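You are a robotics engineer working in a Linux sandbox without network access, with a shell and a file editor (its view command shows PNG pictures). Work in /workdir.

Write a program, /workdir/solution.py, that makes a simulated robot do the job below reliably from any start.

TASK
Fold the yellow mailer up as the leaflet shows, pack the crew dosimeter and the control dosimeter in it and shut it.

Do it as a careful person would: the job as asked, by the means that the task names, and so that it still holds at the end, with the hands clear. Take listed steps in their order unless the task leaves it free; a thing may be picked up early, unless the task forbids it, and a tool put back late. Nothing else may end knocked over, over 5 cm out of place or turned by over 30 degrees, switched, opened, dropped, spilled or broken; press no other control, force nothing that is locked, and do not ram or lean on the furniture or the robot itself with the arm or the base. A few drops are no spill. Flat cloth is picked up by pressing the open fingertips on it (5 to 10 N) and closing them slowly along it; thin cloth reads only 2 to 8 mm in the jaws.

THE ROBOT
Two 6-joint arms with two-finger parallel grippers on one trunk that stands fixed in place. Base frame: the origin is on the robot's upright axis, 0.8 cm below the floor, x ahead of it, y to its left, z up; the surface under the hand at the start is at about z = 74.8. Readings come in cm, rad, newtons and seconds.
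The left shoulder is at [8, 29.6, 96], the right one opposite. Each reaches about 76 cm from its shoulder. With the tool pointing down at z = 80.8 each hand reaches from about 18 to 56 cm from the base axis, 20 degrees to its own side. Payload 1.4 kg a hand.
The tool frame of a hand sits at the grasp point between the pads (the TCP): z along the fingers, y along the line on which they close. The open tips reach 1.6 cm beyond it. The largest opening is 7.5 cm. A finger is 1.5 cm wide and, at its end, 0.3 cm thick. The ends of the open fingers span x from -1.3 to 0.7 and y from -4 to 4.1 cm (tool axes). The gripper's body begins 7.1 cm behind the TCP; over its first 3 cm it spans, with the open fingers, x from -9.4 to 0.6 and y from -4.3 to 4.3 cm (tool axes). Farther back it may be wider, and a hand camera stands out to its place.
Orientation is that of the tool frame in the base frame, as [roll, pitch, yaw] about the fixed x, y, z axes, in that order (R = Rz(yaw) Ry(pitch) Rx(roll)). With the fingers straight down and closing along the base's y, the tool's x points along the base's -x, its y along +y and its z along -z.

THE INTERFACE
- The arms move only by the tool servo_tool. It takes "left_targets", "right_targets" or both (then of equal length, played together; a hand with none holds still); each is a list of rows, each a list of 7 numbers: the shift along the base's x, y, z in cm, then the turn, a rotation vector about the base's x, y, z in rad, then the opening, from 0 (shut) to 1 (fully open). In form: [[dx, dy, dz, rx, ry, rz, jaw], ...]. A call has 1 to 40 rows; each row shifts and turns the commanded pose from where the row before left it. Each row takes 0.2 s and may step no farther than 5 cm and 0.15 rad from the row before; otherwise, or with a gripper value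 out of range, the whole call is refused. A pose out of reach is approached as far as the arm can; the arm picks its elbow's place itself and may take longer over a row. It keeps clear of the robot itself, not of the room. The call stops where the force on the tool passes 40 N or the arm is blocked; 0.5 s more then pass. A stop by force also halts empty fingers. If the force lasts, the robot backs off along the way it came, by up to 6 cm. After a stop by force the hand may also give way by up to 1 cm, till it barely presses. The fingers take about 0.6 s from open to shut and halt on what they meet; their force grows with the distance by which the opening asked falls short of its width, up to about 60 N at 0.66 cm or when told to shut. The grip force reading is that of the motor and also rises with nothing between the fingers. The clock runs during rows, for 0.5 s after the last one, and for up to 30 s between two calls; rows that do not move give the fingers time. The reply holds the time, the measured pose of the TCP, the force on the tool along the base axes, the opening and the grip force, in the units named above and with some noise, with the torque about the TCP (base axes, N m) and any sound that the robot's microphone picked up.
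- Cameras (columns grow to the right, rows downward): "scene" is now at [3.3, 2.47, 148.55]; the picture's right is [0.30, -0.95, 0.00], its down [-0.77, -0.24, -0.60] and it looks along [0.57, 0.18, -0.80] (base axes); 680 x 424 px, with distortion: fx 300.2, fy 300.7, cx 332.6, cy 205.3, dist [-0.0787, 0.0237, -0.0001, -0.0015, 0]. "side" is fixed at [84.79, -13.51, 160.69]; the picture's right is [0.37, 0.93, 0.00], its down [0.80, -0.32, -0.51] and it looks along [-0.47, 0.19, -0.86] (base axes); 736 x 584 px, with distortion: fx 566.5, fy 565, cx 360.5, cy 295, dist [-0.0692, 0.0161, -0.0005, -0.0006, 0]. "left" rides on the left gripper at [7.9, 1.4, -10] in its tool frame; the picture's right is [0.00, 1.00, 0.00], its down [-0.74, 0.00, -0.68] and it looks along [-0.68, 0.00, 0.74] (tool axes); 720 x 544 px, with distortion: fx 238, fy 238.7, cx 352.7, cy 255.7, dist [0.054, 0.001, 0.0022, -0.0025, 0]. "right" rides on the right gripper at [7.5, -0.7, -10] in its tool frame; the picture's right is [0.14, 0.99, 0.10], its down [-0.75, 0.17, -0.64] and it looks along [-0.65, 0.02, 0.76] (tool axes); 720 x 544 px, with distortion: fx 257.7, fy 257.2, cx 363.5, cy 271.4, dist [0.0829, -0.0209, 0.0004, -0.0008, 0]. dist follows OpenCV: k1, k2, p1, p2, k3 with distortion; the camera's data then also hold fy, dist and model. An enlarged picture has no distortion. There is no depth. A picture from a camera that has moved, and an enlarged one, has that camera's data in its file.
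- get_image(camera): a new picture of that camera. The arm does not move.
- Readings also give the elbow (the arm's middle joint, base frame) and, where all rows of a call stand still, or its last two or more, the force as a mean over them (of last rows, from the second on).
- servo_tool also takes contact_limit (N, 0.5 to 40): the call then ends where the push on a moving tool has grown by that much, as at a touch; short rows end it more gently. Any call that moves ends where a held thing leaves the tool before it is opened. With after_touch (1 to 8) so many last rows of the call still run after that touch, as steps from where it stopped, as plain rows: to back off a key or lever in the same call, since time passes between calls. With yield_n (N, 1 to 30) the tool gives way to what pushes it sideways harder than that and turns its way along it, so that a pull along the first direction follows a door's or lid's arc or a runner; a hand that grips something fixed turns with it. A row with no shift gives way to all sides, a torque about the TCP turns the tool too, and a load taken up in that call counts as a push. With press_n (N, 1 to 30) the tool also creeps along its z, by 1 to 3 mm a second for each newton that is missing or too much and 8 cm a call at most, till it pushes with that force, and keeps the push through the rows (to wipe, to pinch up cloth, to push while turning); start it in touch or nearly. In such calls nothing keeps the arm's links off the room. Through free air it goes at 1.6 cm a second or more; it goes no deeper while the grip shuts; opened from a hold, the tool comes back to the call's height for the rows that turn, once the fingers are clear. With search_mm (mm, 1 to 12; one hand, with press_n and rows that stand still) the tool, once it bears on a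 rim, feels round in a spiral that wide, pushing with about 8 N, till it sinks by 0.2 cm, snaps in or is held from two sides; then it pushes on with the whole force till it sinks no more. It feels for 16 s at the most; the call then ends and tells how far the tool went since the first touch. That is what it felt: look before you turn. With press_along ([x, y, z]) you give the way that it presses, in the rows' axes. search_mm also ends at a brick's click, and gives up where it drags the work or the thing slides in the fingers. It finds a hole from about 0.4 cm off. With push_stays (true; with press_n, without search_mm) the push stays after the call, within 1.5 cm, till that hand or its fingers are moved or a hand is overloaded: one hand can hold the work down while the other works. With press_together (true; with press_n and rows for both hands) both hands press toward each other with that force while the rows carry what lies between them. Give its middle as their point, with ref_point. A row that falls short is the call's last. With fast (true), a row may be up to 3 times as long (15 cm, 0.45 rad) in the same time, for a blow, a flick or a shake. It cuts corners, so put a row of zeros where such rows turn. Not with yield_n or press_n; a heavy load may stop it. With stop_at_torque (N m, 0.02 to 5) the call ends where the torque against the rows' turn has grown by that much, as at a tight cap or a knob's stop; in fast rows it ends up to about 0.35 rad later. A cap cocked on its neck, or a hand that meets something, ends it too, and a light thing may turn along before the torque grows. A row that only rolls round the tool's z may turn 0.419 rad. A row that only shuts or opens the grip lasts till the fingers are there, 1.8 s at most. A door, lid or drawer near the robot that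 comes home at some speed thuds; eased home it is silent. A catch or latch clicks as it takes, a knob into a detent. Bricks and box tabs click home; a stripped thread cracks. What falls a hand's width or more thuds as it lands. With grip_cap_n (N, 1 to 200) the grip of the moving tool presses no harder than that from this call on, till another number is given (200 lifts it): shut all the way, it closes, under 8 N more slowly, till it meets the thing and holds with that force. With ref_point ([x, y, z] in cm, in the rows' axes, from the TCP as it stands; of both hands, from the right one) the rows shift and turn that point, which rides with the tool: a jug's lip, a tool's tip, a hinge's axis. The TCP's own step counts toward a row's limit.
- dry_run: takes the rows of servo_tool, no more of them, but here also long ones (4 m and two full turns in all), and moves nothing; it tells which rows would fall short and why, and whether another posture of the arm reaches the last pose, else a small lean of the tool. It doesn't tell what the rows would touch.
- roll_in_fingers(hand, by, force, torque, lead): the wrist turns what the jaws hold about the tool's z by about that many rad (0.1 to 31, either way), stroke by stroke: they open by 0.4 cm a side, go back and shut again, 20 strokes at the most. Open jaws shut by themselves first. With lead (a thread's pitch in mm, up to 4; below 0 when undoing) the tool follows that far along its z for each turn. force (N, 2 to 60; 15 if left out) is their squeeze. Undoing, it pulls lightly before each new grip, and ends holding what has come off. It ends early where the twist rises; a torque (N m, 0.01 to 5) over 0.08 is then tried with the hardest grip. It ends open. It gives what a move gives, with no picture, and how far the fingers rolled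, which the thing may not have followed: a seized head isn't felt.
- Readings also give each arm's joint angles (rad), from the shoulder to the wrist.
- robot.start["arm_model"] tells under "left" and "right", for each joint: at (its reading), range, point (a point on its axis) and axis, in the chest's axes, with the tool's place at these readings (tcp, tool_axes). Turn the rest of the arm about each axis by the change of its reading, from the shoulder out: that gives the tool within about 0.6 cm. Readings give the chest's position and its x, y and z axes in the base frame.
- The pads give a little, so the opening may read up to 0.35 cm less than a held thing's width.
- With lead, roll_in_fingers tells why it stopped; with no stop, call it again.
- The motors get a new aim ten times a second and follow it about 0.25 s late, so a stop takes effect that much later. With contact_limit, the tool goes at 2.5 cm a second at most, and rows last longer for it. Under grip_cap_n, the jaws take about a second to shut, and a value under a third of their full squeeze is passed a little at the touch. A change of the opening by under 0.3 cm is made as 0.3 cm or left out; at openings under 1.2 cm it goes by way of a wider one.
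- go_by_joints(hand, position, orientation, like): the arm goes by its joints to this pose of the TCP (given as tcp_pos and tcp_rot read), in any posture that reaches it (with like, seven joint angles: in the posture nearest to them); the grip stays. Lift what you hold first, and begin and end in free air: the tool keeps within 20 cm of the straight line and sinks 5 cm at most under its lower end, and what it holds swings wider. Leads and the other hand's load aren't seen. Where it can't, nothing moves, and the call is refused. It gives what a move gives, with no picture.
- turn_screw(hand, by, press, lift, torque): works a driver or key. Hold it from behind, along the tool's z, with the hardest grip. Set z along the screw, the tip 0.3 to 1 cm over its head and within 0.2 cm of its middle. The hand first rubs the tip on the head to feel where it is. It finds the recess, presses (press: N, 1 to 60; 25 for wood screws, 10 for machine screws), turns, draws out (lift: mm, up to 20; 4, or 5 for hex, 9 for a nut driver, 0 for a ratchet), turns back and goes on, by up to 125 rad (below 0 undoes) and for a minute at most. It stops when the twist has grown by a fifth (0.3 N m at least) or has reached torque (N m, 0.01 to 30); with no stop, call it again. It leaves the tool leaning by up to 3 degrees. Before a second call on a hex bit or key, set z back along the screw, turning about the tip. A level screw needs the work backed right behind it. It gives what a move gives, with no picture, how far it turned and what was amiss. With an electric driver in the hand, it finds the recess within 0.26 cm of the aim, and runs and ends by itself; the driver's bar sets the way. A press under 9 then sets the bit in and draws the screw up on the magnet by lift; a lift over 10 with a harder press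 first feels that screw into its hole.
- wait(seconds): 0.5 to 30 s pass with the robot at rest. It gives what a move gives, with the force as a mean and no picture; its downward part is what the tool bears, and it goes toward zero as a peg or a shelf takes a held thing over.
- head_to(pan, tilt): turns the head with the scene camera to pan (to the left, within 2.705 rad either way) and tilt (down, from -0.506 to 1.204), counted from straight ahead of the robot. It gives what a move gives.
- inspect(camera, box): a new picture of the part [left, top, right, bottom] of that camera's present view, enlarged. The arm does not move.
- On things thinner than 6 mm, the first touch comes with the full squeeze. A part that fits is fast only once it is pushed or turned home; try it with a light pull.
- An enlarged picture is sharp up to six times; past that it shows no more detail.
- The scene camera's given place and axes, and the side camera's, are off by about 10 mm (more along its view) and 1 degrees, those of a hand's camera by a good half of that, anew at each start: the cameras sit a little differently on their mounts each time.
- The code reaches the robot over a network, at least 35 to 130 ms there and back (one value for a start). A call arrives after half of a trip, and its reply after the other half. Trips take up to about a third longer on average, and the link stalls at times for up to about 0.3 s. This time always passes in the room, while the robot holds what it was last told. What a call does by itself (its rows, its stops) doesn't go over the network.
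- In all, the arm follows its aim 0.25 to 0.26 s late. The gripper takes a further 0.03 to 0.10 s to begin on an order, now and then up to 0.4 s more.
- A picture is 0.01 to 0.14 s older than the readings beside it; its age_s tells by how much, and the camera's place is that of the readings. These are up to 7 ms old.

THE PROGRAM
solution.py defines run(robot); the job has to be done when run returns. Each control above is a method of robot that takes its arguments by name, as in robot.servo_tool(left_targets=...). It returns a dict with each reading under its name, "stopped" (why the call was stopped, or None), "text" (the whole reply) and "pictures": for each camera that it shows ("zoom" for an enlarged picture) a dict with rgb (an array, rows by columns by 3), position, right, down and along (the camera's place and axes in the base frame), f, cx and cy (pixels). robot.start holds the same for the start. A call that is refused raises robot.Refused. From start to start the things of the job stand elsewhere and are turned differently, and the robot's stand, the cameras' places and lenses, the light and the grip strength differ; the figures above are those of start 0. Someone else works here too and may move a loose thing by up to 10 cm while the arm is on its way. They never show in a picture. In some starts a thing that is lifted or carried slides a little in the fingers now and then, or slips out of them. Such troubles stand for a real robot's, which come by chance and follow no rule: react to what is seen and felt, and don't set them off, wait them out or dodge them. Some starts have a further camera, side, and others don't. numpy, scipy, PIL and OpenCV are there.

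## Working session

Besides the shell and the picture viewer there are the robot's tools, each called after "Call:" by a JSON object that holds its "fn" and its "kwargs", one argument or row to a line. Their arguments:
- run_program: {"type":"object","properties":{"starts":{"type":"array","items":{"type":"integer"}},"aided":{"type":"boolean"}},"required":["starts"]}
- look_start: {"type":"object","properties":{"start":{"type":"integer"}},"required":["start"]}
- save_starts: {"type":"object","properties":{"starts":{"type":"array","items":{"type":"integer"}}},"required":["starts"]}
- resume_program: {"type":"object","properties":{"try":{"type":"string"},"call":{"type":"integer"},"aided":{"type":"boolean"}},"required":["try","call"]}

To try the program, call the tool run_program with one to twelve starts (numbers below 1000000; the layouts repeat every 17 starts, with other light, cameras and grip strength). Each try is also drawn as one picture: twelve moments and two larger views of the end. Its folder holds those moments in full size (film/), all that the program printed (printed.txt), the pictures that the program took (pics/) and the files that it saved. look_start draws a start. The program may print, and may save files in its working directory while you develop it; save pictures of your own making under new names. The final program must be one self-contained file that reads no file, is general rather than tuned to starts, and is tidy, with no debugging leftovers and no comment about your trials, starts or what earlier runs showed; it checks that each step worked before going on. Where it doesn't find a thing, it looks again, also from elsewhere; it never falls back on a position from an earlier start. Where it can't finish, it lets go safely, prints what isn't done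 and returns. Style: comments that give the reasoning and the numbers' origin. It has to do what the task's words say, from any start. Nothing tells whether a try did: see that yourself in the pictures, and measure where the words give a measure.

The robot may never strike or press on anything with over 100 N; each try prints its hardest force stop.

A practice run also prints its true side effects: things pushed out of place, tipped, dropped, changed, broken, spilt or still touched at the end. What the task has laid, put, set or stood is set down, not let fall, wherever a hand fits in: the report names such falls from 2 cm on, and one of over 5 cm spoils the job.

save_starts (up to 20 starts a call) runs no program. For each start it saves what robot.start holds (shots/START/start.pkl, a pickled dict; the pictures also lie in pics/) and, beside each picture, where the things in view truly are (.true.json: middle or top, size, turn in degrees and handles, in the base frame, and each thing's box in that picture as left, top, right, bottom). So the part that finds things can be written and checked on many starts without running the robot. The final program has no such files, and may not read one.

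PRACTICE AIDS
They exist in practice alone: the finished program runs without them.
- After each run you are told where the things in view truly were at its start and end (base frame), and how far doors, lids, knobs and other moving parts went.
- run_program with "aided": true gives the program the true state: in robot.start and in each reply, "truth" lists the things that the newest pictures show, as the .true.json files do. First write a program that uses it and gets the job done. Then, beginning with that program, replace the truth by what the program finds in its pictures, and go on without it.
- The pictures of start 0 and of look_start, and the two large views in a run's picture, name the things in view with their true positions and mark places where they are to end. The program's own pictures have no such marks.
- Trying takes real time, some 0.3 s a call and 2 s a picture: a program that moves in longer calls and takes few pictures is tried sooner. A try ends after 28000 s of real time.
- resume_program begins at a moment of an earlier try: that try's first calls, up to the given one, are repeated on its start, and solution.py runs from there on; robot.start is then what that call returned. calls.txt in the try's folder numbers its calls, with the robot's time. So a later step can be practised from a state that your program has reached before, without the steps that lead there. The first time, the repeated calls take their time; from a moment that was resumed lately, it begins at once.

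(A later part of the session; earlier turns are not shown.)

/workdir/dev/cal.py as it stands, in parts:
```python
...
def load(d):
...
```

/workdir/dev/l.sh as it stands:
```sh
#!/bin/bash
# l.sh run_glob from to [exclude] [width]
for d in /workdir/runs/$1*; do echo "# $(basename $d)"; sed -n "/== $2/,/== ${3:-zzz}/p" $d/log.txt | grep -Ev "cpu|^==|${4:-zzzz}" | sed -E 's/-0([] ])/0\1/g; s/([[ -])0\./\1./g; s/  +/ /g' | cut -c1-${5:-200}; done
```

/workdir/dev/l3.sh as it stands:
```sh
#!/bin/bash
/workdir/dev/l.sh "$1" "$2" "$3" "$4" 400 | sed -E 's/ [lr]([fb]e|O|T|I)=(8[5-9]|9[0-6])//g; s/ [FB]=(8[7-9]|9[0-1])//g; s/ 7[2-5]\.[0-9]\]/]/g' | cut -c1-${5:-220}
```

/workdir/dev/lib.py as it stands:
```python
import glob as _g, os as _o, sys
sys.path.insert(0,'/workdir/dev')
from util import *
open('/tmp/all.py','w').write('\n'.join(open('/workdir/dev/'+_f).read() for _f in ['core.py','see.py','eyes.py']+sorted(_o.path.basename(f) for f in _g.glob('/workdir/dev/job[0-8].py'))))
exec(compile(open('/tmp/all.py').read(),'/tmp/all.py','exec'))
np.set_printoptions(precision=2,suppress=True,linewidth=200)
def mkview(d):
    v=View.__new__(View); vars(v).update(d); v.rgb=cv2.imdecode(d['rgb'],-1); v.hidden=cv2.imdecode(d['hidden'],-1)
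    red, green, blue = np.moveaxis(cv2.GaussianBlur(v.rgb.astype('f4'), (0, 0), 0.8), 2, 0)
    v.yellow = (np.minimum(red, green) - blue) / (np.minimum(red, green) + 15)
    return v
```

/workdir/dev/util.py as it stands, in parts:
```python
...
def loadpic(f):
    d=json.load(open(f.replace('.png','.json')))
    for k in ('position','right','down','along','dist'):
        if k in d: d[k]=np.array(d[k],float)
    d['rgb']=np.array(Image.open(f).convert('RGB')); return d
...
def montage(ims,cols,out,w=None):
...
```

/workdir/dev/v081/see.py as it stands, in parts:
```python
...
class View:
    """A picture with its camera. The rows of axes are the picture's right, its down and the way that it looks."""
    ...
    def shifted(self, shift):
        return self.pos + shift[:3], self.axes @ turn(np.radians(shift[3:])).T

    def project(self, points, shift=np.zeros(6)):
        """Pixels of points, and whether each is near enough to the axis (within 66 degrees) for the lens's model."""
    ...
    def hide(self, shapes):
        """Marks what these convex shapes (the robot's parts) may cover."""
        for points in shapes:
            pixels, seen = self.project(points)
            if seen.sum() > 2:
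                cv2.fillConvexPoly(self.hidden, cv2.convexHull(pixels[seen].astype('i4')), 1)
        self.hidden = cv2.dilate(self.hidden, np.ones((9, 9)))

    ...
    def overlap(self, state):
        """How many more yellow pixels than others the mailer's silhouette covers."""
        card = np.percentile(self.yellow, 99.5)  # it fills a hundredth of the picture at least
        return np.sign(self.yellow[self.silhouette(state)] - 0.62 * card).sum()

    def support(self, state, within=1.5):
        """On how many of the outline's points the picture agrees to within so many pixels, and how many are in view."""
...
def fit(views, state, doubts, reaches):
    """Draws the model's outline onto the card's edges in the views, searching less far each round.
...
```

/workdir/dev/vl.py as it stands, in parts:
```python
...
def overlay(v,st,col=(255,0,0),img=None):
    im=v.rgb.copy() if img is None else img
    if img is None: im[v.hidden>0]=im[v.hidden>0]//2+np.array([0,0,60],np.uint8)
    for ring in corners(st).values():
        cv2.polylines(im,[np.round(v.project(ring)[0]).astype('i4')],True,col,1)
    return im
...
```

```bash
cd /workdir/dev && ./l3.sh 081_start53 fold_ears1 roll_side-1 zzz 200; ./l3.sh 081_start54 slide zzz zzz 190 | head -120
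```

```text
# 081_start53
 LOOK take_front:5 [334 339] [40.0 .5] -72/0 F=61 B=86 lid=8 tuck=3 TRUE [41.2 .3] -73/0 
257 take_front:7 l e[.1 -.2 .1] F[1 0 1] g5.0 :: [41.2 .3] -73/0 F=60 B=85 lid=8
260 pinch:1 l e[.1 -.3 .3] F[0 0 0] g0.17 :: [40.6 -.1] -72/0 B=82 lid=8
261 take_front:12 l e[-.0 .1 -.1] F[0 1 3] g0.17 :: [40.2 .0] -89/0 B=82 lid=8
 LOOK take_front:13 [264 274] [39.1 .2] -88/0 B=83 lid=8 tuck=3 TRUE [40.2 .0] -89/0 B=82 lid=8
265 fold_ears:17 r e[-.1 -.2 .3] F[0 0 0] :: [40.2 .0] -89/0 B=82
270 fold_ears:18 r e[-.5 -.3 -.1] F[-1 0 1] :: [40.2 .0] -89/0 B=79 lid=8 rbe=149
285 fold_ears:20 r e[-.1 -.2 .1] F[-2 0 0] :: [40.2 .0] -89/0 B=79
290 fold_ears:21 r e[-.2 -.2 .1] F[0 -1 1] :: [40.2 .0] -89/0 B=79
297 fold_ears:22 r e[.0 -.4 -.2] F[0 0 0] :: [40.2 .0] -89/0 B=79 rfe=165
302 fold_ears:23 r e[-.1 -.1 -.0] F[0 -1 0] :: [40.2 .0] -89/0 B=79 lid=8
 LOOK fold_ears:24 [271 278] [39.0 .2] -88/0 B=79 lid=8 tuck=3 TRUE [40.2 .0] -89/0 B=79 lid=8
308 withdraw:6 l e[-.1 -.3 -.1] F[-2 -1 1] :: [41.4 -.2] -91/0
 LOOK take_front:5 [371 404] [39.7 -.1] -90/0 F=81 B=74 lid=14 tuck=3 TRUE [41.4 -.2] -91/0
313 take_front:7 r e[.2 -.1 .1] F[0 -1 2] g5.0 :: [41.4 -.2] -91/0 F=61 B=79 lid=8 rfe=82
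322 pinch:1 r e[.3 .1 .3] F[0 1 0] g0.17 :: [41.0 .0] -92/0 B=78 lid=8 rfe=79
323 take_front:12 r e[.3 -.1 -.0] F[0 1 2] g0.17 :: [40.7 -.3] -92/0 B=78 lid=8 rfe=79
 LOOK take_front:13 [291 293] [39.5 -.1] -91/0 B=78 lid=9 tuck=3 TRUE [40.7 -.3] -92/0 B=78 lid=8 rfe=79
327 fold_ears:17 l e[-.1 -.0 .3] F[-1 1 0] :: [40.7 -.3] -92/0 B=78 rfe=79
332 fold_ears:18 l e[-.3 .1 -.1] F[-2 1 1] :: [40.7 -.3] -92/0 B=79 lid=8 lbe=153 rfe=79
347 fold_ears:20 l e[.0 -.0 .1] F[0 -1 1] :: [40.7 -.3] -92/0 rfe=79
352 fold_ears:21 l e[-.2 .1 .0] F[0 0 0] :: [40.7 -.3] -92/0 B=79 rfe=79
358 fold_ears:22 l e[.1 .2 -.2] F[0 1 0] :: [40.7 -.3] -92/0 B=79 lfe=164 rfe=79
363 fold_ears:23 l e[-.1 -.2 -.1] F[0 -1 0] :: [40.7 -.3] -92/0 B=79 lid=8 rfe=79
 LOOK fold_ears:24 [296 299] [39.5 -.1] -92/0 B=79 lid=9 tuck=3 TRUE [40.7 -.3] -92/0 B=79 lid=8 rfe=79
368 raise_side:5 r e[-.7 -.5 -1.0] F[0 0 -1] g0.17 l e[.2 .1 .1] F[-1 0 2] :: [39.7 -.6 76.3] -92/15 F=77 B=79 rfe=79
369 raise_side:6 l e[.5 .6 -.5] F[1 2 1] :: [39.9 -1.2 76.2] -93/13 F=79 B=79 lO=2 rfe=79
371 raise_side:7 r e[-.2 -.7 -.1] F[-3 -4 7] g0.17 l e[.4 .5 -.4] F[0 2 1] :: [40.0 -1.1] -93/0 B=79 lO=12 lT=9 lI=8 rfe=79
377 raise_side:9 l e[-.1 .2 -.4] F[2 1 0] :: [40.0 -1.1] -93/0 lO=81 lT=6 lI=5 rfe=79
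383 raise_side:11 l e[-.1 -.3 -.4] F[0 0 0] :: [40.0 -1.1] -93/0 B=79 lid=8 lO=43 rfe=79
 LOOK raise_side:12 [293 301] [38.9 -.9] -93/0 B=79 lid=9 tuck=3 lO=41 lT=7 TRUE [40.0 -1.1] -93/0 B=79 lid=8 lO=43 rfe=79
# 081_start54
 LOOK slide:7 [349 350] [49.8 8.7] 88/0 TRUE [50.0 9.0] 88/0 
95 slide:12 l e[-.1 .3 .3] F[-2 0 1] r e[-.1 -.0 .3] F[0 0 0] :: [50.0 9.0] 88/0 
97 bear:5 l e[-.5 .3 .0] F[0 0 5] r e[-.5 -.4 -.1] F[-2 -2 8] :: [50.0 9.0] 88/0 
99 slide:14 l e[-.3 .2 .1] F[-3 1 4] r e[.1 -.2 .1] F[3 2 6] :: [48.0 5.6] 75/0 
103 slide:15 l e[-.1 -.1 -.4] F[-1 1 -1] r e[.1 -.0 -.2] F[0 0 0] :: [48.0 5.6] 75/0 
 LOOK slide:16 [346 347] [47.7 5.3] 75/0 TRUE [48.0 5.6] 75/0 
106 slide:12 l e[.2 .1 .4] F[0 1 0] r e[-.2 -.1 .2] F[0 0 1] :: [48.0 5.6] 75/0 
108 bear:5 l e[-.4 .4 .2] F[0 1 6] r e[-.6 -.5 -.1] F[-1 0 4] :: [48.0 5.6] 75/0 
111 slide:14 l e[-.4 .2 .2] F[1 3 8] r e[.5 -.3 -.2] F[3 -1 8] :: [46.0 3.4] 67/0 
114 slide:15 l e[-.1 -.2 -.3] F[-1 0 -1] r e[.1 -.0 -.4] F[-1 1 1] :: [45.9 3.4] 67/0 
 LOOK slide:16 [347 353] [45.7 3.1] 67/0 TRUE [45.9 3.4] 67/0 
118 slide:12 l e[.2 -.1 .1] F[-2 1 0] r e[-.1 -.0 .4] F[0 0 0] :: [45.9 3.4] 67/0 
120 bear:5 l e[-.3 .3 .1] F[0 1 7] r e[-.6 -.5 -.1] F[-1 0 5] :: [45.9 3.4] 67/0 
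123 slide:14 l e[-.5 -.5 .2] F[1 2 3] r e[.5 .2 -.1] F[4 0 8] :: [41.9 -1.7] 51/0 
126 slide:15 l e[-.2 -.3 -.0] F[-1 0 -1] r e[.0 -.2 .2] F[0 0 0] :: [41.9 -1.8] 51/0 
 LOOK slide:16 [327 357] [41.7 -2.1] 51/0 TRUE [41.9 -1.8] 51/0 
130 slide:12 l e[-.1 -.1 .0] F[0 -1 1] r e[.1 .2 .2] F[1 0 0] :: [41.9 -1.8] 51/0 
132 bear:5 l e[-.5 .2 .1] F[-2 1 8] r e[-.5 -.3 -.1] F[0 0 7] :: [41.9 -1.8] 51/0 
135 slide:14 l e[-1.4 .1 .1] F[-3 1 4] r e[.5 -.2 -.0] F[4 1 6] :: [40.8 -4.8] 32/0 
138 slide:15 l e[.2 .0 -.3] F[-1 1 -1] r e[-.1 .3 -.1] F[-1 0 0] :: [40.8 -4.8] 31/0 
 LOOK slide:16 [318 356] [40.5 -5.1] 31/0 TRUE [40.8 -4.8] 31/0 
142 slide:12 l e[-.2 -.2 .3] F[-1 0 1] r e[.1 -.2 .5] F[0 -1 0] :: [40.8 -4.8] 31/0 
143 bear:5 l e[-.7 .2 .1] F[-2 1 8] r e[-.6 -.6 -.2] F[-1 0 5] :: [40.8 -4.8] 31/0 
146 slide:14 l e[-1.5 -.2 .1] F[-4 1 5] r e[.7 -.2 -.0] F[2 1 4] :: [40.5 -4.8] 24/0 
149 slide:15 l e[-.0 -.0 -.1] F[0 0 0] r e[-.4 -.3 -.0] F[-2 1 0] :: [40.4 -4.8] 24/0 
 LOOK slide:16 [317 358] [40.1 -5.0] 24/0 TRUE [40.4 -4.8] 24/0 
152 slide:12 l e[.0 -.1 .0] F[0 0 2] r e[.1 -.0 .2] F[0 1 0] :: [40.4 -4.8] 24/0 
154 bear:5 l e[-.3 .1 .2] F[-1 1 8] r e[-.5 -.3 -.2] F[0 1 4] :: [40.4 -4.8] 24/0 
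156 slide:14 l e[-.2 -.2 .2] F[-2 0 5] r e[.5 -.2 -.1] F[4 -1 4] :: [37.4 -4.9] 10/0 
160 slide:15 l e[-.3 -.2 -.2] F[1 0 0] r e[-.3 -.1 -.1] F[0 1 -1] :: [37.4 -4.9] 10/0 
 LOOK slide:16 [302 361] [37.0 -5.1] 10/0 TRUE [37.4 -4.9] 10/0 
162 slide:12 l e[.1 .1 -.0] F[0 0 0] r e[-.3 .0 .1] F[0 0 0] :: [37.4 -4.9] 10/0 
164 bear:5 l e[-.4 .2 .1] F[-1 0 6] r e[-.7 -.4 -.1] F[-1 0 5] :: [37.4 -4.9] 10/0 
166 slide:14 l e[-1.0 .2 .1] F[-4 0 8] r e[.8 -.1 -.0] F[5 0 4] :: [37.2 -4.8] 9/0 
169 slide:15 l e[-.1 -.1 -.3] F[0 0 0] r e[-.5 -.0 -.2] F[-1 0 0] :: [37.2 -4.8] 9/0 
 LOOK slide:16 [290 358] [36.9 -5.0] 9/0 TRUE [37.2 -4.8] 9/0 
172 slide:12 l e[-.1 -.2 .3] F[1 0 0] r e[.0 .0 .1] F[0 0 0] :: [37.2 -4.8] 9/0 
174 bear:5 l e[-.6 .1 .1] F[-2 1 6] r e[-.5 -.3 -.2] F[0 0 5] :: [37.2 -4.8] 9/0 
176 slide:14 l e[-1.0 .1 .1] F[-3 1 6] r e[.6 -.2 -.1] F[4 -1 4] :: [36.9 -4.7] 8/0 
179 slide:15 l e[-.3 -.1 -.3] F[0 0 0] r e[-.3 -.4 -.1] F[0 1 0] :: [36.8 -4.7] 8/0 
 LOOK slide:16 [277 360] [36.6 -4.9] 8/0 TRUE [36.8 -4.7] 8/0 
181 slide:12 l e[-.3 -.3 -.0] F[0 1 1] r e[-.0 .1 .2] F[-1 0 1] :: [36.8 -4.7] 8/0 
183 bear:5 l e[-.5 .0 .1] F[0 1 6] r e[-.7 -.4 -.1] F[-1 1 5] :: [36.8 -4.7] 8/0 
185 slide:14 l e[-.8 .0 .1] F[-2 0 6] r e[.5 -.3 -.1] F[2 0 3] :: [36.6 -4.5] 6/0 
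188 slide:15 l e[.3 -.2 -.1] F[0 -1 0] r e[-.5 -.2 -.2] F[0 0 0] :: [36.6 -4.5] 6/0 
 LOOK slide:16 [290 360] [36.3 -4.7] 6/0 TRUE [36.6 -4.5] 6/0 
RETRY the blank does not slide into place
191 withdraw:6 l e[-.3 -.2 .1] F[1 0 0] :: [36.6 -4.5] 6/0 
195 withdraw:6 r e[-.4 -.1 -.1] F[0 -1 1] :: [36.6 -4.5] 6/0 
 LOOK slide:7 [300 361] [36.3 -4.8] 6/0 TRUE [36.6 -4.5] 6/0 
198 slide:12 l e[.3 -.2 .3] F[0 0 0] r e[.2 -.1 .1] F[0 0 0] :: [36.6 -4.5] 6/0 
200 bear:5 l e[-.2 .3 .1] F[-1 0 9] r e[-.6 -.5 -.1] F[-1 1 4] :: [36.6 -4.5] 6/0 
202 slide:14 l e[-.5 .3 .1] F[-3 0 5] r e[.4 -.3 -.1] F[2 0 2] :: [36.5 -4.4] 6/0 
205 slide:15 l e[.0 -.1 -.0] F[0 0 0] r e[-.1 .0 .1] F[0 0 0] :: [36.5 -4.4] 6/0 
 LOOK slide:16 [300 362] [36.1 -4.7] 6/0 TRUE [36.5 -4.4] 6/0 
 LOOK look_at_walls:3 [291 357] [36.3 -4.7] 6/0 F=-7 tuck=-6 TRUE [36.5 -4.4] 6/0 
211 pin:2 r e[.2 -.1 .1] F[0 0 1] :: [36.5 -4.4] 6/0 
214 bear:5 r e[-.3 -.9 -.4] F[-1 -1 12] :: [36.5 -4.4] 6/0 
216 start_lid:14 l e[.1 -.0 .3] F[0 0 0] :: [36.5 -4.4] 6/0 
219 start_lid:15 l e[.1 .6 .1] F[-1 7 3] :: [36.5 -4.4] 6/0 
221 start_lid:17 l e[-.0 .3 .3] F[-2 4 2] :: [36.5 -4.4] 6/0 B=7 lid=17 tuck=6
224 start_lid:18 l e[-.0 -.2 -.1] F[0 0 0] :: [36.5 -4.4] 6/0 
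 LOOK start_lid:19 [222 268] [36.2 -4.7] 5/0 F=-7 tuck=-10 TRUE [36.5 -4.4] 6/0 
226 start_lid:14 l e[-.0 -.2 .4] F[-1 0 0] :: [36.5 -4.4] 6/0 
229 start_lid:15 l e[.1 .7 .1] F[1 5 3] :: [36.5 -4.4] 6/0 
231 start_lid:17 l e[-.1 .3 .3] F[0 4 1] :: [36.5 -4.5] 6/0 B=5 lid=20 tuck=6
234 start_lid:18 l e[.0 -.2 -.0] F[1 -1 0] :: [36.5 -4.4] 6/0 lid=2
 LOOK start_lid:19 [225 271] [36.1 -4.7] 5/0 F=-7 lid=3 tuck=-12 TRUE [36.5 -4.4] 6/0 lid=2
236 start_lid:14 l e[-.1 -.2 .2] F[0 0 1] :: [36.5 -4.4] 6/0 lid=2
239 start_lid:15 l e[-.0 .7 .1] F[0 8 4] :: [36.5 -4.5] 6/0 lid=2
241 start_lid:17 l e[-.0 .2 .3] F[-1 3 2] :: [36.5 -4.5] 6/0 B=4 lid=23 tuck=6
244 start_lid:18 l e[.0 -.1 -.0] F[0 -1 0] :: [36.5 -4.5] 6/0 lid=4
 LOOK start_lid:19 [229 276] [36.1 -4.7] 5/0 F=-7 lid=5 tuck=-14 TRUE [36.5 -4.5] 6/0 lid=4
246 start_lid:14 l e[-.1 -.0 .1] F[0 0 0] :: [36.5 -4.5] 6/0 lid=4
249 start_lid:15 l e[-.0 1.0 .1] F[-1 8 4] :: [36.5 -4.5] 6/0 lid=4
251 start_lid:17 l e[-.1 .4 -.1] F[-2 4 2] left hand OOR: row 9 (row 9: the arm would meet the other arm; short by .5 cm and .035 rad) :: [36.5 -4.5] 6/0 B=2 lid=25 tuck=6
RETRY a move fell short (out of reach)
255 withdraw:6 l e[.0 .2 -.3] F[-3 -1 0] :: [36.5 -4.5] 6/0 lid=5
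261 withdraw:6 r e[.1 -.1 -.2] F[0 0 0] :: [37.3 -5.7] 11/0 lid=5
 LOOK look_at_walls:3 [291 357] [36.8 -5.9] 11/0 F=41 B=3 lid=2 tuck=-18 TRUE [37.3 -5.7] 11/0 lid=5
266 take_wall:3 r e[.6 -1.4 .3] F[4 -1 0] g5.02 stops so far: 1, the hardest at 40 N stopped in row 13 (right hand): the force on the tool passed its limit at 40 N (the readings are from aft
RETRY a move fell short (stopped in row 13 (right hand): the force on the tool passed its limit at 40 N (the readings are from after the stop); the commanded pose is now the measured one)
269 withdraw:6 l e[-.1 .2 .1] F[0 -1 0] stops so far: 1, the hardest at 40 N :: [37.3 -5.7] 11/0 
273 withdraw:6 r e[.1 -.0 -.2] F[1 0 0] stops so far: 1, the hardest at 40 N :: [37.3 -5.7] 11/0 lid=5
 LOOK look_at_walls:3 [317 358] [37.0 -5.9] 10/0 F=-6 lid=4 tuck=-17 TRUE [37.3 -5.7] 11/0 lid=5
278 pin:2 r e[.3 -.1 .3] F[1 1 1] stops so far: 1, the hardest at 40 N :: [37.3 -5.7] 11/0 lid=5
281 bear:5 r e[-.1 -.7 -.4] F[1 -2 13] stops so far: 1, the hardest at 40 N :: [37.3 -5.7] 11/0 lid=5
283 start_lid:14 l e[-.0 -.2 .2] F[0 0 1] stops so far: 1, the hardest at 40 N :: [37.3 -5.7] 11/0 lid=5
286 start_lid:15 l e[-.2 .8 .1] F[-3 8 3] stops so far: 1, the hardest at 40 N :: [37.3 -5.7] 11/0 lid=5
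288 start_lid:17 l e[-.1 .1 .2] F[0 3 1] stops so far: 1, the hardest at 40 N :: [37.3 -5.7] 11/0 lid=30 tuck=6
291 start_lid:18 l e[.1 -.1 -.3] F[-1 0 0] stops so far: 1, the hardest at 40 N :: [37.3 -5.7] 11/0 lid=6
 LOOK start_lid:19 [223 271] [36.9 -6.0] 10/0 F=-6 lid=5 tuck=-17 TRUE [37.3 -5.7] 11/0 lid=6
292 start_lid:21 r e[-.2 -.0 -.5] F[2 1 -1] stops so far: 1, the hardest at 40 N :: [37.3 -5.7] 11/0 lid=6
294 pin:2 r e[.4 .2 .2] F[0 -1 0] stops so far: 1, the hardest at 40 N :: [37.3 -5.7] 11/0 
297 bear:5 r e[-.0 -.6 -.5] F[-1 0 14] stops so far: 1, the hardest at 40 N :: [37.3 -5.7] 11/0 
299 raise_back:14 l e[.1 .2 .1] F[0 0 0] g3.0 stops so far: 1, the hardest at 40 N :: [37.3 -5.7] 11/0 lid=6
301 raise_back:17 l e[.1 .4 .1] F[-3 2 4] g2.98 stops so far: 1, the hardest at 40 N :: [37.3 -5.7] 11/0 lid=6
302 raise_back:19 l e[-.0 .2 -.1] F[1 0 -2] g3.0 stops so far: 1, the hardest at 40 N :: [37.3 -5.7] 11/0 lid=6
304 raise_back:21 l e[.1 .1 -.2] F[1 1 -1] g2.02 stops so far: 1, the hardest at 40 N :: [37.3 -5.7] 11/0 B=8 lid=20
307 pinch:1 l e[.1 .0 -.1] F[0 0 1] g0.13 stops so far: 1, the hardest at 40 N :: [37.3 -5.7] 11/0 B=9 lid=21 tuck=2
312 raise_back:23 l e[.1 .7 .5] F[-1 1 -1] g0.14 stops so far: 1, the hardest at 40 N :: [37.3 -5.5] 11/0 B=82 lid=16 tuck=-19
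314 raise_back:25 l e[.0 .2 .3] F[2 0 2] g0.13 stops so far: 1, the hardest at 40 N :: [37.3 -5.5] 11/0 B=47 lid=19 tuck=-4
318 raise_back:26 r e[.1 .1 -.2] F[0 0 0] stops so far: 1, the hardest at 40 N :: [37.3 -5.6] 11/0 B=48 lid=17 tuck=-3
322 raise_back:27 l e[.0 -.0 .4] F[0 1 1] g0.13 stops so far: 1, the hardest at 40 N :: [36.9 -4.8 78.2] 10/36 B=36 lid=14 tuck=16
 LOOK raise_back:28 [308 330] [36.5 -6.1] 10/38 B=46 lid=4 tuck=28 TRUE [36.9 -4.8 78.2] 10/36 B=36 lid=14 tuck=16
325 take_wall:3 r e[.3 -.1 .1] F[1 0 0] g4.98 stops so far: 1, the hardest at 40 N :: [36.9 -4.8 78.2] 10/36 B=36 lid=14 tuck=16
329 pinch:1 r e[.3 .0 -.1] F[0 0 0] g0.17 stops so far: 1, the hardest at 40 N :: [36.9 -4.6 78.4] 10/38 B=38 lid=15 tuck=16
331 fold_walls:14 l e[-.0 -.0 -.2] F[-1 -1 1] g2.03 stops so far: 1, the hardest at 40 N :: [36.9 -4.6 78.4] 10/38 B=38 lid=10 tuck=3
333 fold_walls:15 r e[.2 .4 .7] F[2 0 1] g0.17 stops so far: 1, the hardest at 40 N :: [37.0 -5.4] 10/7 F=55 B=36 lid=10 tuck=3
336 fold_walls:18 r e[.1 .5 .3] F[-4 -2 2] g0.17 stops so far: 1, the hardest at 40 N :: [37.0 -5.6] 10/0 F=120 B=36 lid=10 tuck=3
337 fold_walls:19 r e[.3 .3 .3] F[2 2 4] g0.17 stops so far: 1, the hardest at 40 N :: [37.0 -5.7] 10/0 F=97 B=36 lid=10 tuck=3
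341 fold_walls:22 l e[-.2 -.0 .2] F[-2 2 0] stops so far: 1, the hardest at 40 N :: [37.0 -5.8] 10/3 F=100 B=66 lid=11 tuck=3
344 fold_walls:24 l e[.0 .3 -.0] F[0 2 0] r e[.3 -.5 -.0] F[-2 -2 2] g0.17 stops so far: 1, the hardest at 40 N :: [37.2 -6.4] 10/4 F=44 B=122 lid=11 tuck=3
345 fold_walls:25 l e[-.1 .9 .5] F[-4 6 8] stops so far: 1, the hardest at 40 N :: [37.2 -6.4] 10/0 F=41 B=145 lid=6 tuck=3 lbe=-5 rbe=-5
364 fold_walls:28 l e[-.2 .0 -.4] F[0 -1 0] stops so far: 1, the hardest at 40 N :: [37.2 -6.4] 10/0 F=41 lid=10
366 fold_walls:29 r e[.3 .2 .2] F[0 0 1] g0.17 stops so far: 1, the hardest at 40 N :: [37.1 -5.8] 10/0 lid=10 tuck=2
 LOOK fold_walls:31 [33 257] [36.5 -6.1] 10/38 B=85 lid=4 tuck=28 TRUE [37.1 -5.8] 10/0 lid=10 tuck=2
RETRY the mailer does not look as it should
370 withdraw:6 l e[.1 .1 .3] F[0 1 0] g1.0 stops so far: 1, the hardest at 40 N :: [37.1 -5.8] 10/0 lid=10 tuck=2
```

```bash
cd /workdir/dev && tail -12 ../runs/081_start54/log.txt | cut -c1-260; cat vl.py; cat ev.py
```

```text
336 fold_walls:18 r e[0.1 0.5 0.3] F[-4 -2 2] g0.17 stops so far: 1, the hardest at 40 N :: [37.0 -5.6 74.8] 10/0 F=120 B=36 lid=10 tuck=3
337 fold_walls:19 r e[0.3 0.3 0.3] F[2 2 4] g0.17 stops so far: 1, the hardest at 40 N :: [37.0 -5.7 74.9] 10/0 F=97 B=36 lid=10 tuck=3
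341 fold_walls:22 l e[-0.2 -0.0 0.2] F[-2 2 0] stops so far: 1, the hardest at 40 N :: [37.0 -5.8 75.1] 10/3 F=100 B=66 lid=11 tuck=3
344 fold_walls:24 l e[0.0 0.3 -0.0] F[-0 2 0] r e[0.3 -0.5 -0.0] F[-2 -2 2] g0.17 stops so far: 1, the hardest at 40 N :: [37.2 -6.4 75.2] 10/4 F=44 B=122 lid=11 tuck=3
345 fold_walls:25 l e[-0.1 0.9 0.5] F[-4 6 8] stops so far: 1, the hardest at 40 N :: [37.2 -6.4 74.8] 10/0 F=41 B=145 lid=6 tuck=3 lbe=-5 rbe=-5
364 fold_walls:28 l e[-0.2 0.0 -0.4] F[-0 -1 0] stops so far: 1, the hardest at 40 N :: [37.2 -6.4 74.8] 10/0 F=41 B=88 lid=10
366 fold_walls:29 r e[0.3 0.2 0.2] F[0 0 1] g0.17 stops so far: 1, the hardest at 40 N :: [37.1 -5.8 74.8] 10/0 F=88 B=87 lid=10 tuck=2
   LOOK fold_walls:31 [33 257] [36.5 -6.1 74.7] 10/38 B=85 lid=4 tuck=28   TRUE [37.1 -5.8 74.8] 10/0 F=88 B=87 lid=10 tuck=2
RETRY the mailer does not look as it should
370 withdraw:6 l e[0.1 0.1 0.3] F[0 1 -0] g1.0 stops so far: 1, the hardest at 40 N :: [37.1 -5.8 74.8] 10/0 F=88 B=87 lid=10 tuck=2
376 withdraw:6 r e[0.3 0.1 -0.2] F[-1 1 -0] stops so far: 1, the hardest at 40 N :: [36.9 -4.8 74.8] 13/0 F=60 B=87 lid=10 tuck=2
FAILED the mailer does not look as it should
from lib import *
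def overlay(v,st,col=(255,0,0),img=None):
    im=v.rgb.copy() if img is None else img
    if img is None: im[v.hidden>0]=im[v.hidden>0]//2+np.array([0,0,60],np.uint8)
    for ring in corners(st).values():
        cv2.polylines(im,[np.round(v.project(ring)[0]).astype('i4')],True,col,1)
    return im
if __name__=='__main__':
    ims=[]
    for run,idx in (('068_start43',1),('068_start41',0),('068_start41',1)):
        Ls=[l for l in pickle.load(open(f'/workdir/runs/{run}/looks.pkl','rb')) if l['tag'].startswith('view_lid')]
        l=Ls[idx]
        for d in l['views']:
            v=mkview(d); ims.append(overlay(v,l['after']))
        print(run,idx,l['before']['lid'],l['before']['tuck'],l['after']['lid'],l['after']['tuck'])
        for a in range(-10,91,10): print(a,[mkview(d).overlap({**l['before'],'lid':a}) for d in l['views']],end='; ')
        print()
    montage(ims,2,'/tmp/a.png',600)
#!/usr/bin/env python3
"""ev.py runs from to keys : a table of true angles after each move"""
import sys,glob,re
runs,a,b,keys=sys.argv[1].split(','),sys.argv[2],sys.argv[3],sys.argv[4].split(',')
for d in sorted(sum((glob.glob(f'/workdir/runs/{r}*') for r in runs),[])):
    t=open(d+'/log.txt').read()
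    if '== '+a not in t: continue
    t=t[t.index('== '+a):]; t=t[:t.index('== '+b)] if '== '+b in t else t
    out=[];last=None
    for l in t.split('\n'):
        if l.startswith('=='): out.append('|')
        if l.startswith('RETRY'): out.append('RETRY')
        if '::' not in l: continue
        v=[(re.findall(rf' {k}=(-?\d+)',l.split('::')[1]) or ['0'])[0] for k in keys]
        if last is None or max(abs(int(x)-int(y)) for x,y in zip(v,last))>1:
            tag=l.split()[1]; out.append(tag[0]+tag.split(':')[1]+'='+'/'.join(v)); last=v
    print(d[14:17],d.split('start')[1],*out[:40])
```

```bash
cd /workdir/dev && cat > q.py <<'E'
from vl import *
Ls=pickle.load(open('/workdir/runs/081_start54/looks.pkl','rb')); l=Ls[-1]
v=mkview(l['views'][0]); st={**l['before'],**l['a'][1]}
print(st,l['a'])
ims=[overlay(v,st)]
for a in (40,62,85): print(a,v.overlap({**st,'back':a}))
f=fit([v],st,{'back':10,**l['a'][0]},(24,16,10,6,3))[0]; print(f,v.support(f,2.5)); ims.append(overlay(v,f))
montage(ims,2,'/tmp/a.png',700)
E
python3 q.py
```

```text
{'x': np.float64(36.507248395676555), 'y': np.float64(-6.126447531989346), 'z': np.float64(74.66544633942787), 'yaw': np.float64(10.165414332086195), 'L': np.float64(17.944073054045422), 'W': np.float64(11.54281262840506), 'H': np.float64(4.894287869097558), 'back': 85, 'front': 88, 'tilt': 0, 'lid': 8, 'tuck': 3} ({'x': 1.5, 'y': 1.5, 'yaw': 5, 'front': 5, 'back': 8, 'lid': 8, 'tuck': 8}, {'tilt': 0, 'front': 88, 'lid': 8, 'tuck': 3})
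40 -3049.0
62 2886.0
85 8565.0
{'x': np.float64(37.690010207079936), 'y': np.float64(-7.624728663938832), 'z': np.float64(74.66544633942787), 'yaw': np.float64(2.592981036230098), 'L': np.float64(17.944073054045422), 'W': np.float64(11.54281262840506), 'H': np.float64(4.894287869097558), 'back': np.float64(80.95207089354055), 'front': np.float64(95.83351992105935), 'tilt': 0, 'lid': np.float64(6.30637943607917), 'tuck': np.float64(3.4417731300857852)} (np.int64(234), 430)
```

View /tmp/a.png

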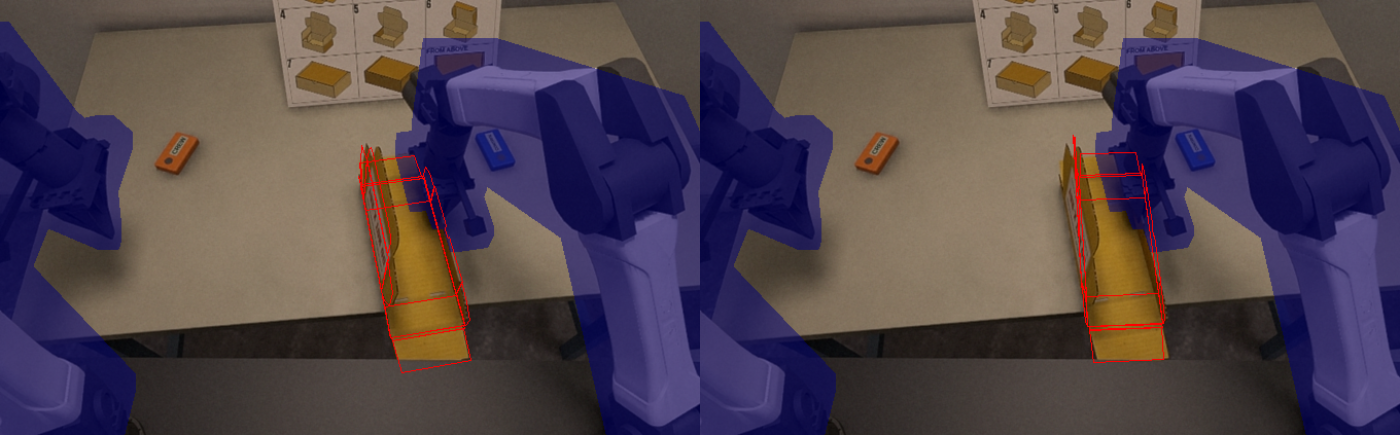

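```bash
cd /workdir/dev && cat > q.py <<'E'
from vl import *
ims=[]
for r in ('081_start54','081_start52','081_start53','081_start56','081_start57','081_start58','081_start59','081_start65'):
    C=pickle.load(open(f'/workdir/runs/{r}/check.pkl','rb')); head=C['make_room'][1]['eyes']['head']
    v=View(loadpic(sorted(glob.glob(f'/workdir/runs/{r}/pics/*_scene.png'))[1])); v.pos,v.axes=v.shifted(head)
    im=v.rgb.copy()
    for x,c in ((16,(255,0,0)),(17,(0,255,0))):
        P=np.array([(x,y,89) for y in np.linspace(-40,40,9)])
        cv2.polylines(im,[np.round(v.project(P)[0]).astype('i4')],False,c,1)
    ims.append(im[200:340,140:540])
montage(ims,2,'/tmp/a.png',800)
E
python3 q.py
```

```text
(no output)
```

View /tmp/a.png

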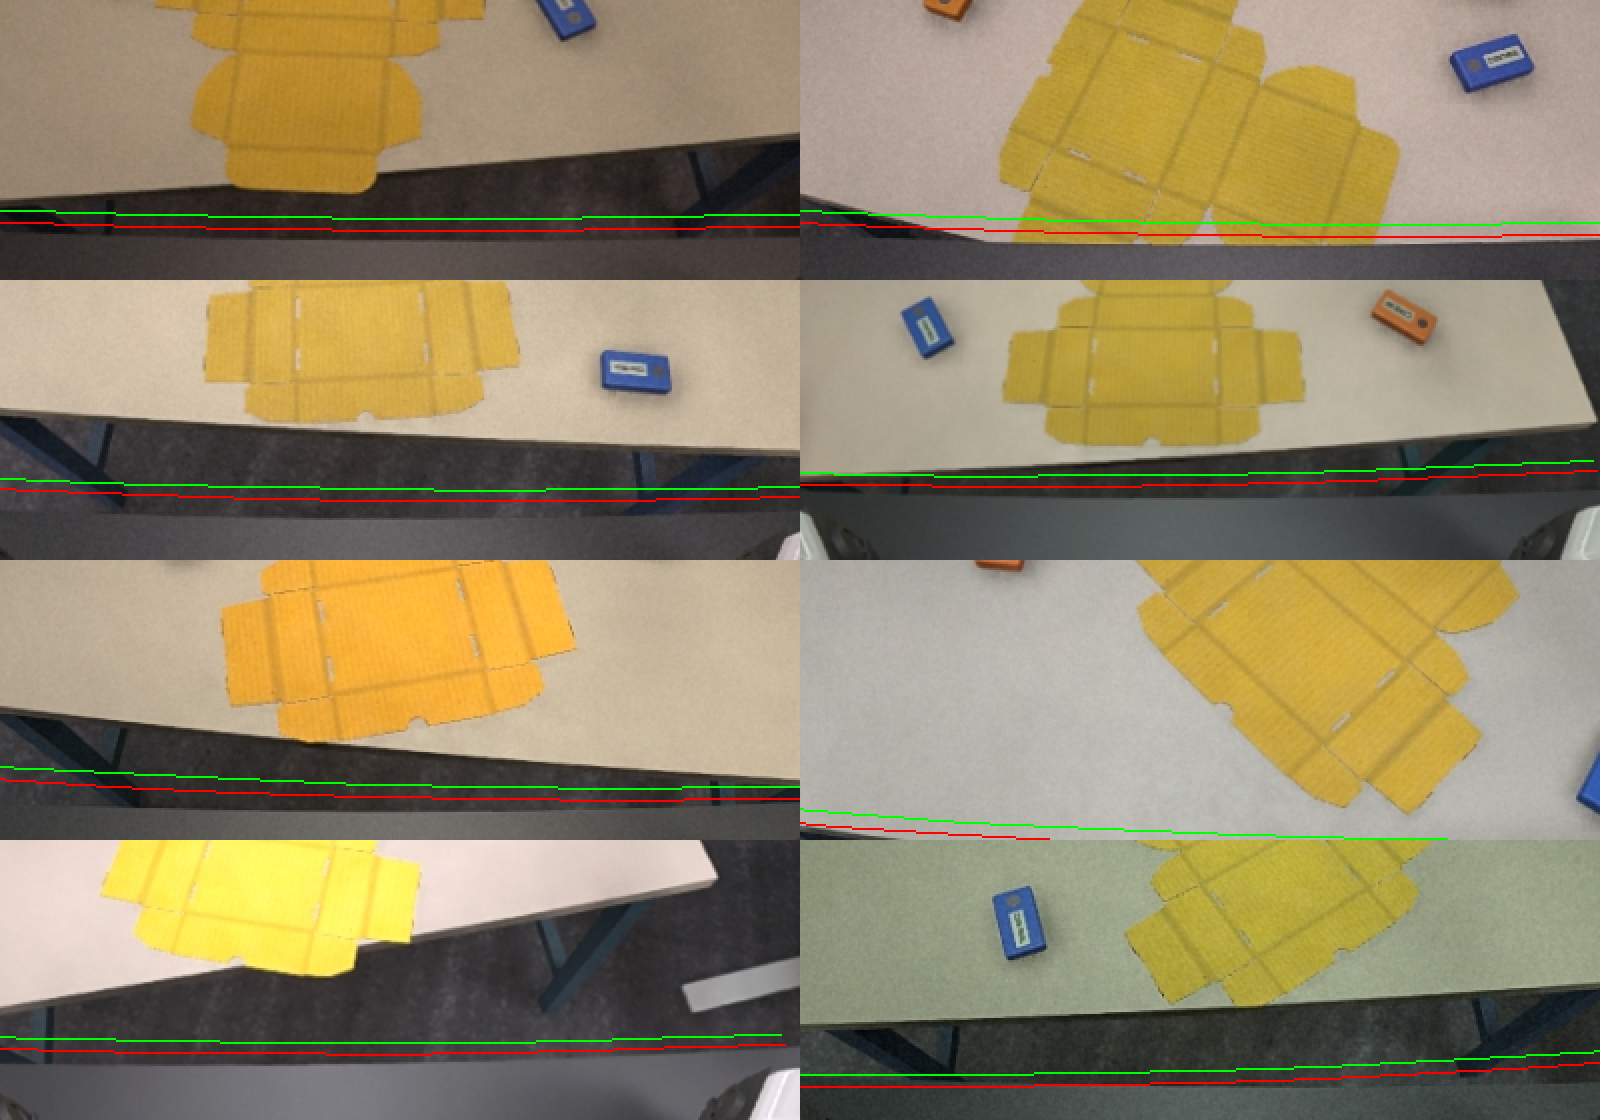

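```bash
cd /workdir/dev && cat > q.py <<'E'
from vl import *
import time
BE=[np.array(list(product((5, 16), (-30, 30), [89])),float)]
for d in sorted(glob.glob(f'/workdir/runs/{sys.argv[1]}*'))[int(sys.argv[2])::2]:
    Ls=pickle.load(open(d+'/looks.pkl','rb')); tt=[0,0]; rat=[]
    for l in Ls:
        if l['tag'].startswith(('view_lid','look_at_walls')): continue
        V=[mkview(x) for x in l['views']]; v=V[0]; h=v.hidden; v.hidden=np.zeros_like(h); v.hide(BE); v.hidden|=h
        st={**l['before'],**dict(l['a'][1] if len(l['a'])>1 else {})}; dd=l['a'][0]
        out=[]
        for i,R in enumerate(((24,16,10,6,3),(8,5,3))):
            t=time.process_time(); f=fit(V,st,dd,R)[0]; tt[i]+=time.process_time()-t; out.append((v.support(f,2.5),f))
        (a,fa),(b,fb)=out; rat.append((max(a[0]/a[1],b[0]/b[1]),l['tag']))
        if b[0]/b[1]>a[0]/a[1]+.04: print(d[14:],l['tag'],[int(x) for x in a+b],{k:(round(float(fa[k]),1),round(float(fb[k]),1)) for k in dd if abs(fa[k]-fb[k])>(.3 if k in 'xy' else 2)})
    print(d[14:],len(Ls),np.round(tt),[(round(float(r),2),t) for r,t in sorted(rat)[:4]],flush=True)
E
sed -i "s/k in 'xy'/k in ('x','y')/" q.py; (python3 q.py 081 0 > /tmp/q0 2>&1 & python3 q.py 081 1 > /tmp/q1 2>&1; wait); cat /tmp/q0 /tmp/q1
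```

```text
081_start52 fold_walls:31 [379, 609, 339, 485] {'tuck': (-2.5, 3.4)}
081_start52 39 [2. 1.] [(0.7, 'fold_walls:31'), (0.75, 'take_front:5'), (0.91, 'take_front:13'), (0.91, 'raise_side:12')]
081_start54 slide:16 [41, 312, 61, 307] {'x': (38.6, 37.7), 'y': (-4.4, -3.5), 'yaw': (39.9, 36.5)}
081_start54 fold_walls:31 [277, 505, 396, 404] {'y': (-7.4, -5.9), 'yaw': (3.0, 10.2), 'front': (94.2, 91.4), 'lid': (4.1, 13.4), 'tuck': (3.0, 0.2)}
081_start54 22 [1. 1.] [(0.1, 'slide:16'), (0.1, 'slide:16'), (0.12, 'slide:16'), (0.2, 'slide:16')]
081_start57 43 [3. 1.] [(0.09, 'slide:16'), (0.83, 'take_front:5'), (0.95, 'raise_side:12'), (0.96, 'raise_back:28')]
081_start59 44 [3. 2.] [(0.14, 'slide:16'), (0.78, 'take_front:5'), (0.93, 'slide:16'), (0.94, 'fold_walls:31')]
081_start53 29 [2. 1.] [(0.15, 'slide:16'), (0.69, 'raise_side:12'), (0.7, 'raise_side:12'), (0.73, 'raise_side:12')]
081_start56 47 [3. 2.] [(0.15, 'slide:16'), (0.7, 'take_front:5'), (0.74, 'take_front:5'), (0.94, 'take_front:5')]
081_start58 44 [3. 2.] [(0.82, 'take_front:5'), (0.95, 'fold_wing:16'), (0.96, 'roll_side:12'), (0.96, 'raise_side:12')]
081_start65 47 [3. 2.] [(0.79, 'take_front:5'), (0.88, 'fold_tuck:21'), (0.89, 'take_front:13'), (0.9, 'take_front:5')]
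```

```bash
cd /workdir/dev && cat > q.py <<'E'
from vl import *
ims=[]
for r,tag in (('52','fold_walls:31'),('52','take_front:5'),('56','take_front:5'),('59','take_front:5'),('65','take_front:5'),('53','raise_side:12')):
    Ls=[l for l in pickle.load(open(f'/workdir/runs/081_start{r}/looks.pkl','rb')) if l['tag']==tag]
    def q(l):
        a,b=mkview(l['views'][0]).support(l['after'],2.5); return a/b
    l=min(Ls,key=q); print(r,tag,[round(q(x),2) for x in Ls],{k:round(float(v)) for k,v in l['after'].items()},{k:round(v['now']) for k,v in l['truth'].items() if 'now' in v})
    ims.append(overlay(mkview(l['views'][0]),l['after']))
montage(ims,3,'/tmp/a.png',560)
E
python3 q.py | cut -c1-700
```

```text
52 fold_walls:31 [np.float64(0.63)] {'x': 34, 'y': 5, 'z': 74, 'yaw': 175, 'L': 16, 'W': 12, 'H': 6, 'back': 88, 'front': 89, 'tilt': 0, 'lid': 3, 'tuck': 2} {'front wall': 89, 'right front ear': 0, 'right outer wall': 0, 'left front ear': 0, 'right wall top': 0, 'lid': 8, 'right inner wall': 0, 'back wall': 87, 'right lid wing': 0, 'tuck flap': 5, 'right back ear': -1, 'left lid wing': 0, 'left outer wall': 0, 'left wall top': 0, 'left back ear': -1, 'left inner wall': 0}
52 take_front:5 [np.float64(1.0), np.float64(0.75), np.float64(0.99), np.float64(0.96)] {'x': 37, 'y': 2, 'z': 74, 'yaw': -91, 'L': 16, 'W': 12, 'H': 6, 'back': 69, 'front': 82, 'tilt': 0, 'lid': 17, 'tuck': 4, ('back ear', 1): 89, ('front ear', 1): 88} {'front wall': 89, 'right front ear': 96, 'right outer wall': 0, 'left front ear': 0, 'right wall top': 0, 'lid': 8, 'right inner wall': 0, 'back wall': 78, 'right lid wing': 0, 'tuck flap': 5, 'right back ear': 87, 'left lid wing': 0, 'left outer wall': 0, 'left wall top': 0, 'left back ear': -1, 'left inner wall': 0}
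56 take_front:5 [np.float64(0.98), np.float64(0.74), np.float64(1.0), np.float64(0.99), np.float64(0.94)] {'x': 39, 'y': -1, 'z': 75, 'yaw': -92, 'L': 17, 'W': 11, 'H': 5, 'back': 64, 'front': 83, 'tilt': 0, 'lid': 19, 'tuck': 2, ('back ear', 1): 89, ('front ear', 1): 88} {'left wall top': 0, 'left outer wall': 0, 'right inner wall': 0, 'right wall top': 0, 'left inner wall': 0, 'right outer wall': 0, 'right front ear': 93, 'left front ear': 0, 'left back ear': -1, 'right back ear': 88, 'front wall': 90, 'back wall': 75, 'left lid wing': 0, 'lid': 7, 'right lid wing': 0, 'tuck flap': 2}
59 take_front:5 [np.float64(1.0), np.float64(0.78), np.float64(0.99), np.float64(0.98)] {'x': 43, 'y': 0, 'z': 75, 'yaw': -91, 'L': 17, 'W': 13, 'H': 6, 'back': 65, 'front': 85, 'tilt': 0, 'lid': 25, 'tuck': -1, ('back ear', 1): 92, ('front ear', 1): 88} {'left front ear': 0, 'left inner wall': 0, 'left wall top': 0, 'left outer wall': 0, 'front wall': 87, 'right inner wall': 0, 'left back ear': -1, 'right outer wall': 0, 'right front ear': 92, 'back wall': 78, 'right wall top': 0, 'right back ear': 89, 'left lid wing': 0, 'lid': 10, 'right lid wing': 0, 'tuck flap': 0}
65 take_front:5 [np.float64(1.0), np.float64(0.79), np.float64(1.0), np.float64(0.9)] {'x': 39, 'y': 0, 'z': 74, 'yaw': -91, 'L': 18, 'W': 12, 'H': 6, 'back': 70, 'front': 82, 'tilt': 0, 'lid': 14, 'tuck': 3, ('back ear', 1): 91, ('front ear', 1): 88} {'front wall': 89, 'right front ear': 92, 'left front ear': 0, 'right outer wall': 0, 'right wall top': 0, 'left outer wall': 0, 'right inner wall': 0, 'back wall': 77, 'left wall top': 0, 'right back ear': 89, 'left inner wall': 0, 'left back ear': -1, 'left lid wing': 0, 'lid': 6, 'tuck flap': 3, 'right lid wing': 0}
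53 raise_side:12 [np.float64(0.97), np.float64(0.96), np.float64(0.97), np.float64(0.97)] {'x': 39, 'y': 0, 'z': 75, 'yaw': -89, 'L': 16, 'W': 13, 'H': 5, 'back': 88, 'front': 89, 'tilt': 0, 'lid': 0, 'tuck': 3, ('back ear', 1): 91, ('front ear', 1): 88, ('back ear', -1): 93, ('front ear', -1): 88, ('outer', -1): 90, ('top', -1): 90, ('inner', -1): 90, ('outer', 1): 5, ('top', 1): 22} {'right front ear': 80, 'right wall top': 28, 'right outer wall': 3, 'right inner wall': -1, 'front wall': 89, 'right back ear': 89, 'back wall': 88, 'left front ear': 90, 'left outer wall': 90, 'left wall top': 88, 'right lid wing': 0, 'left back ear': 90, 'left inner wall': 91, 'left lid wing': 0, 'lid': 0, '
```

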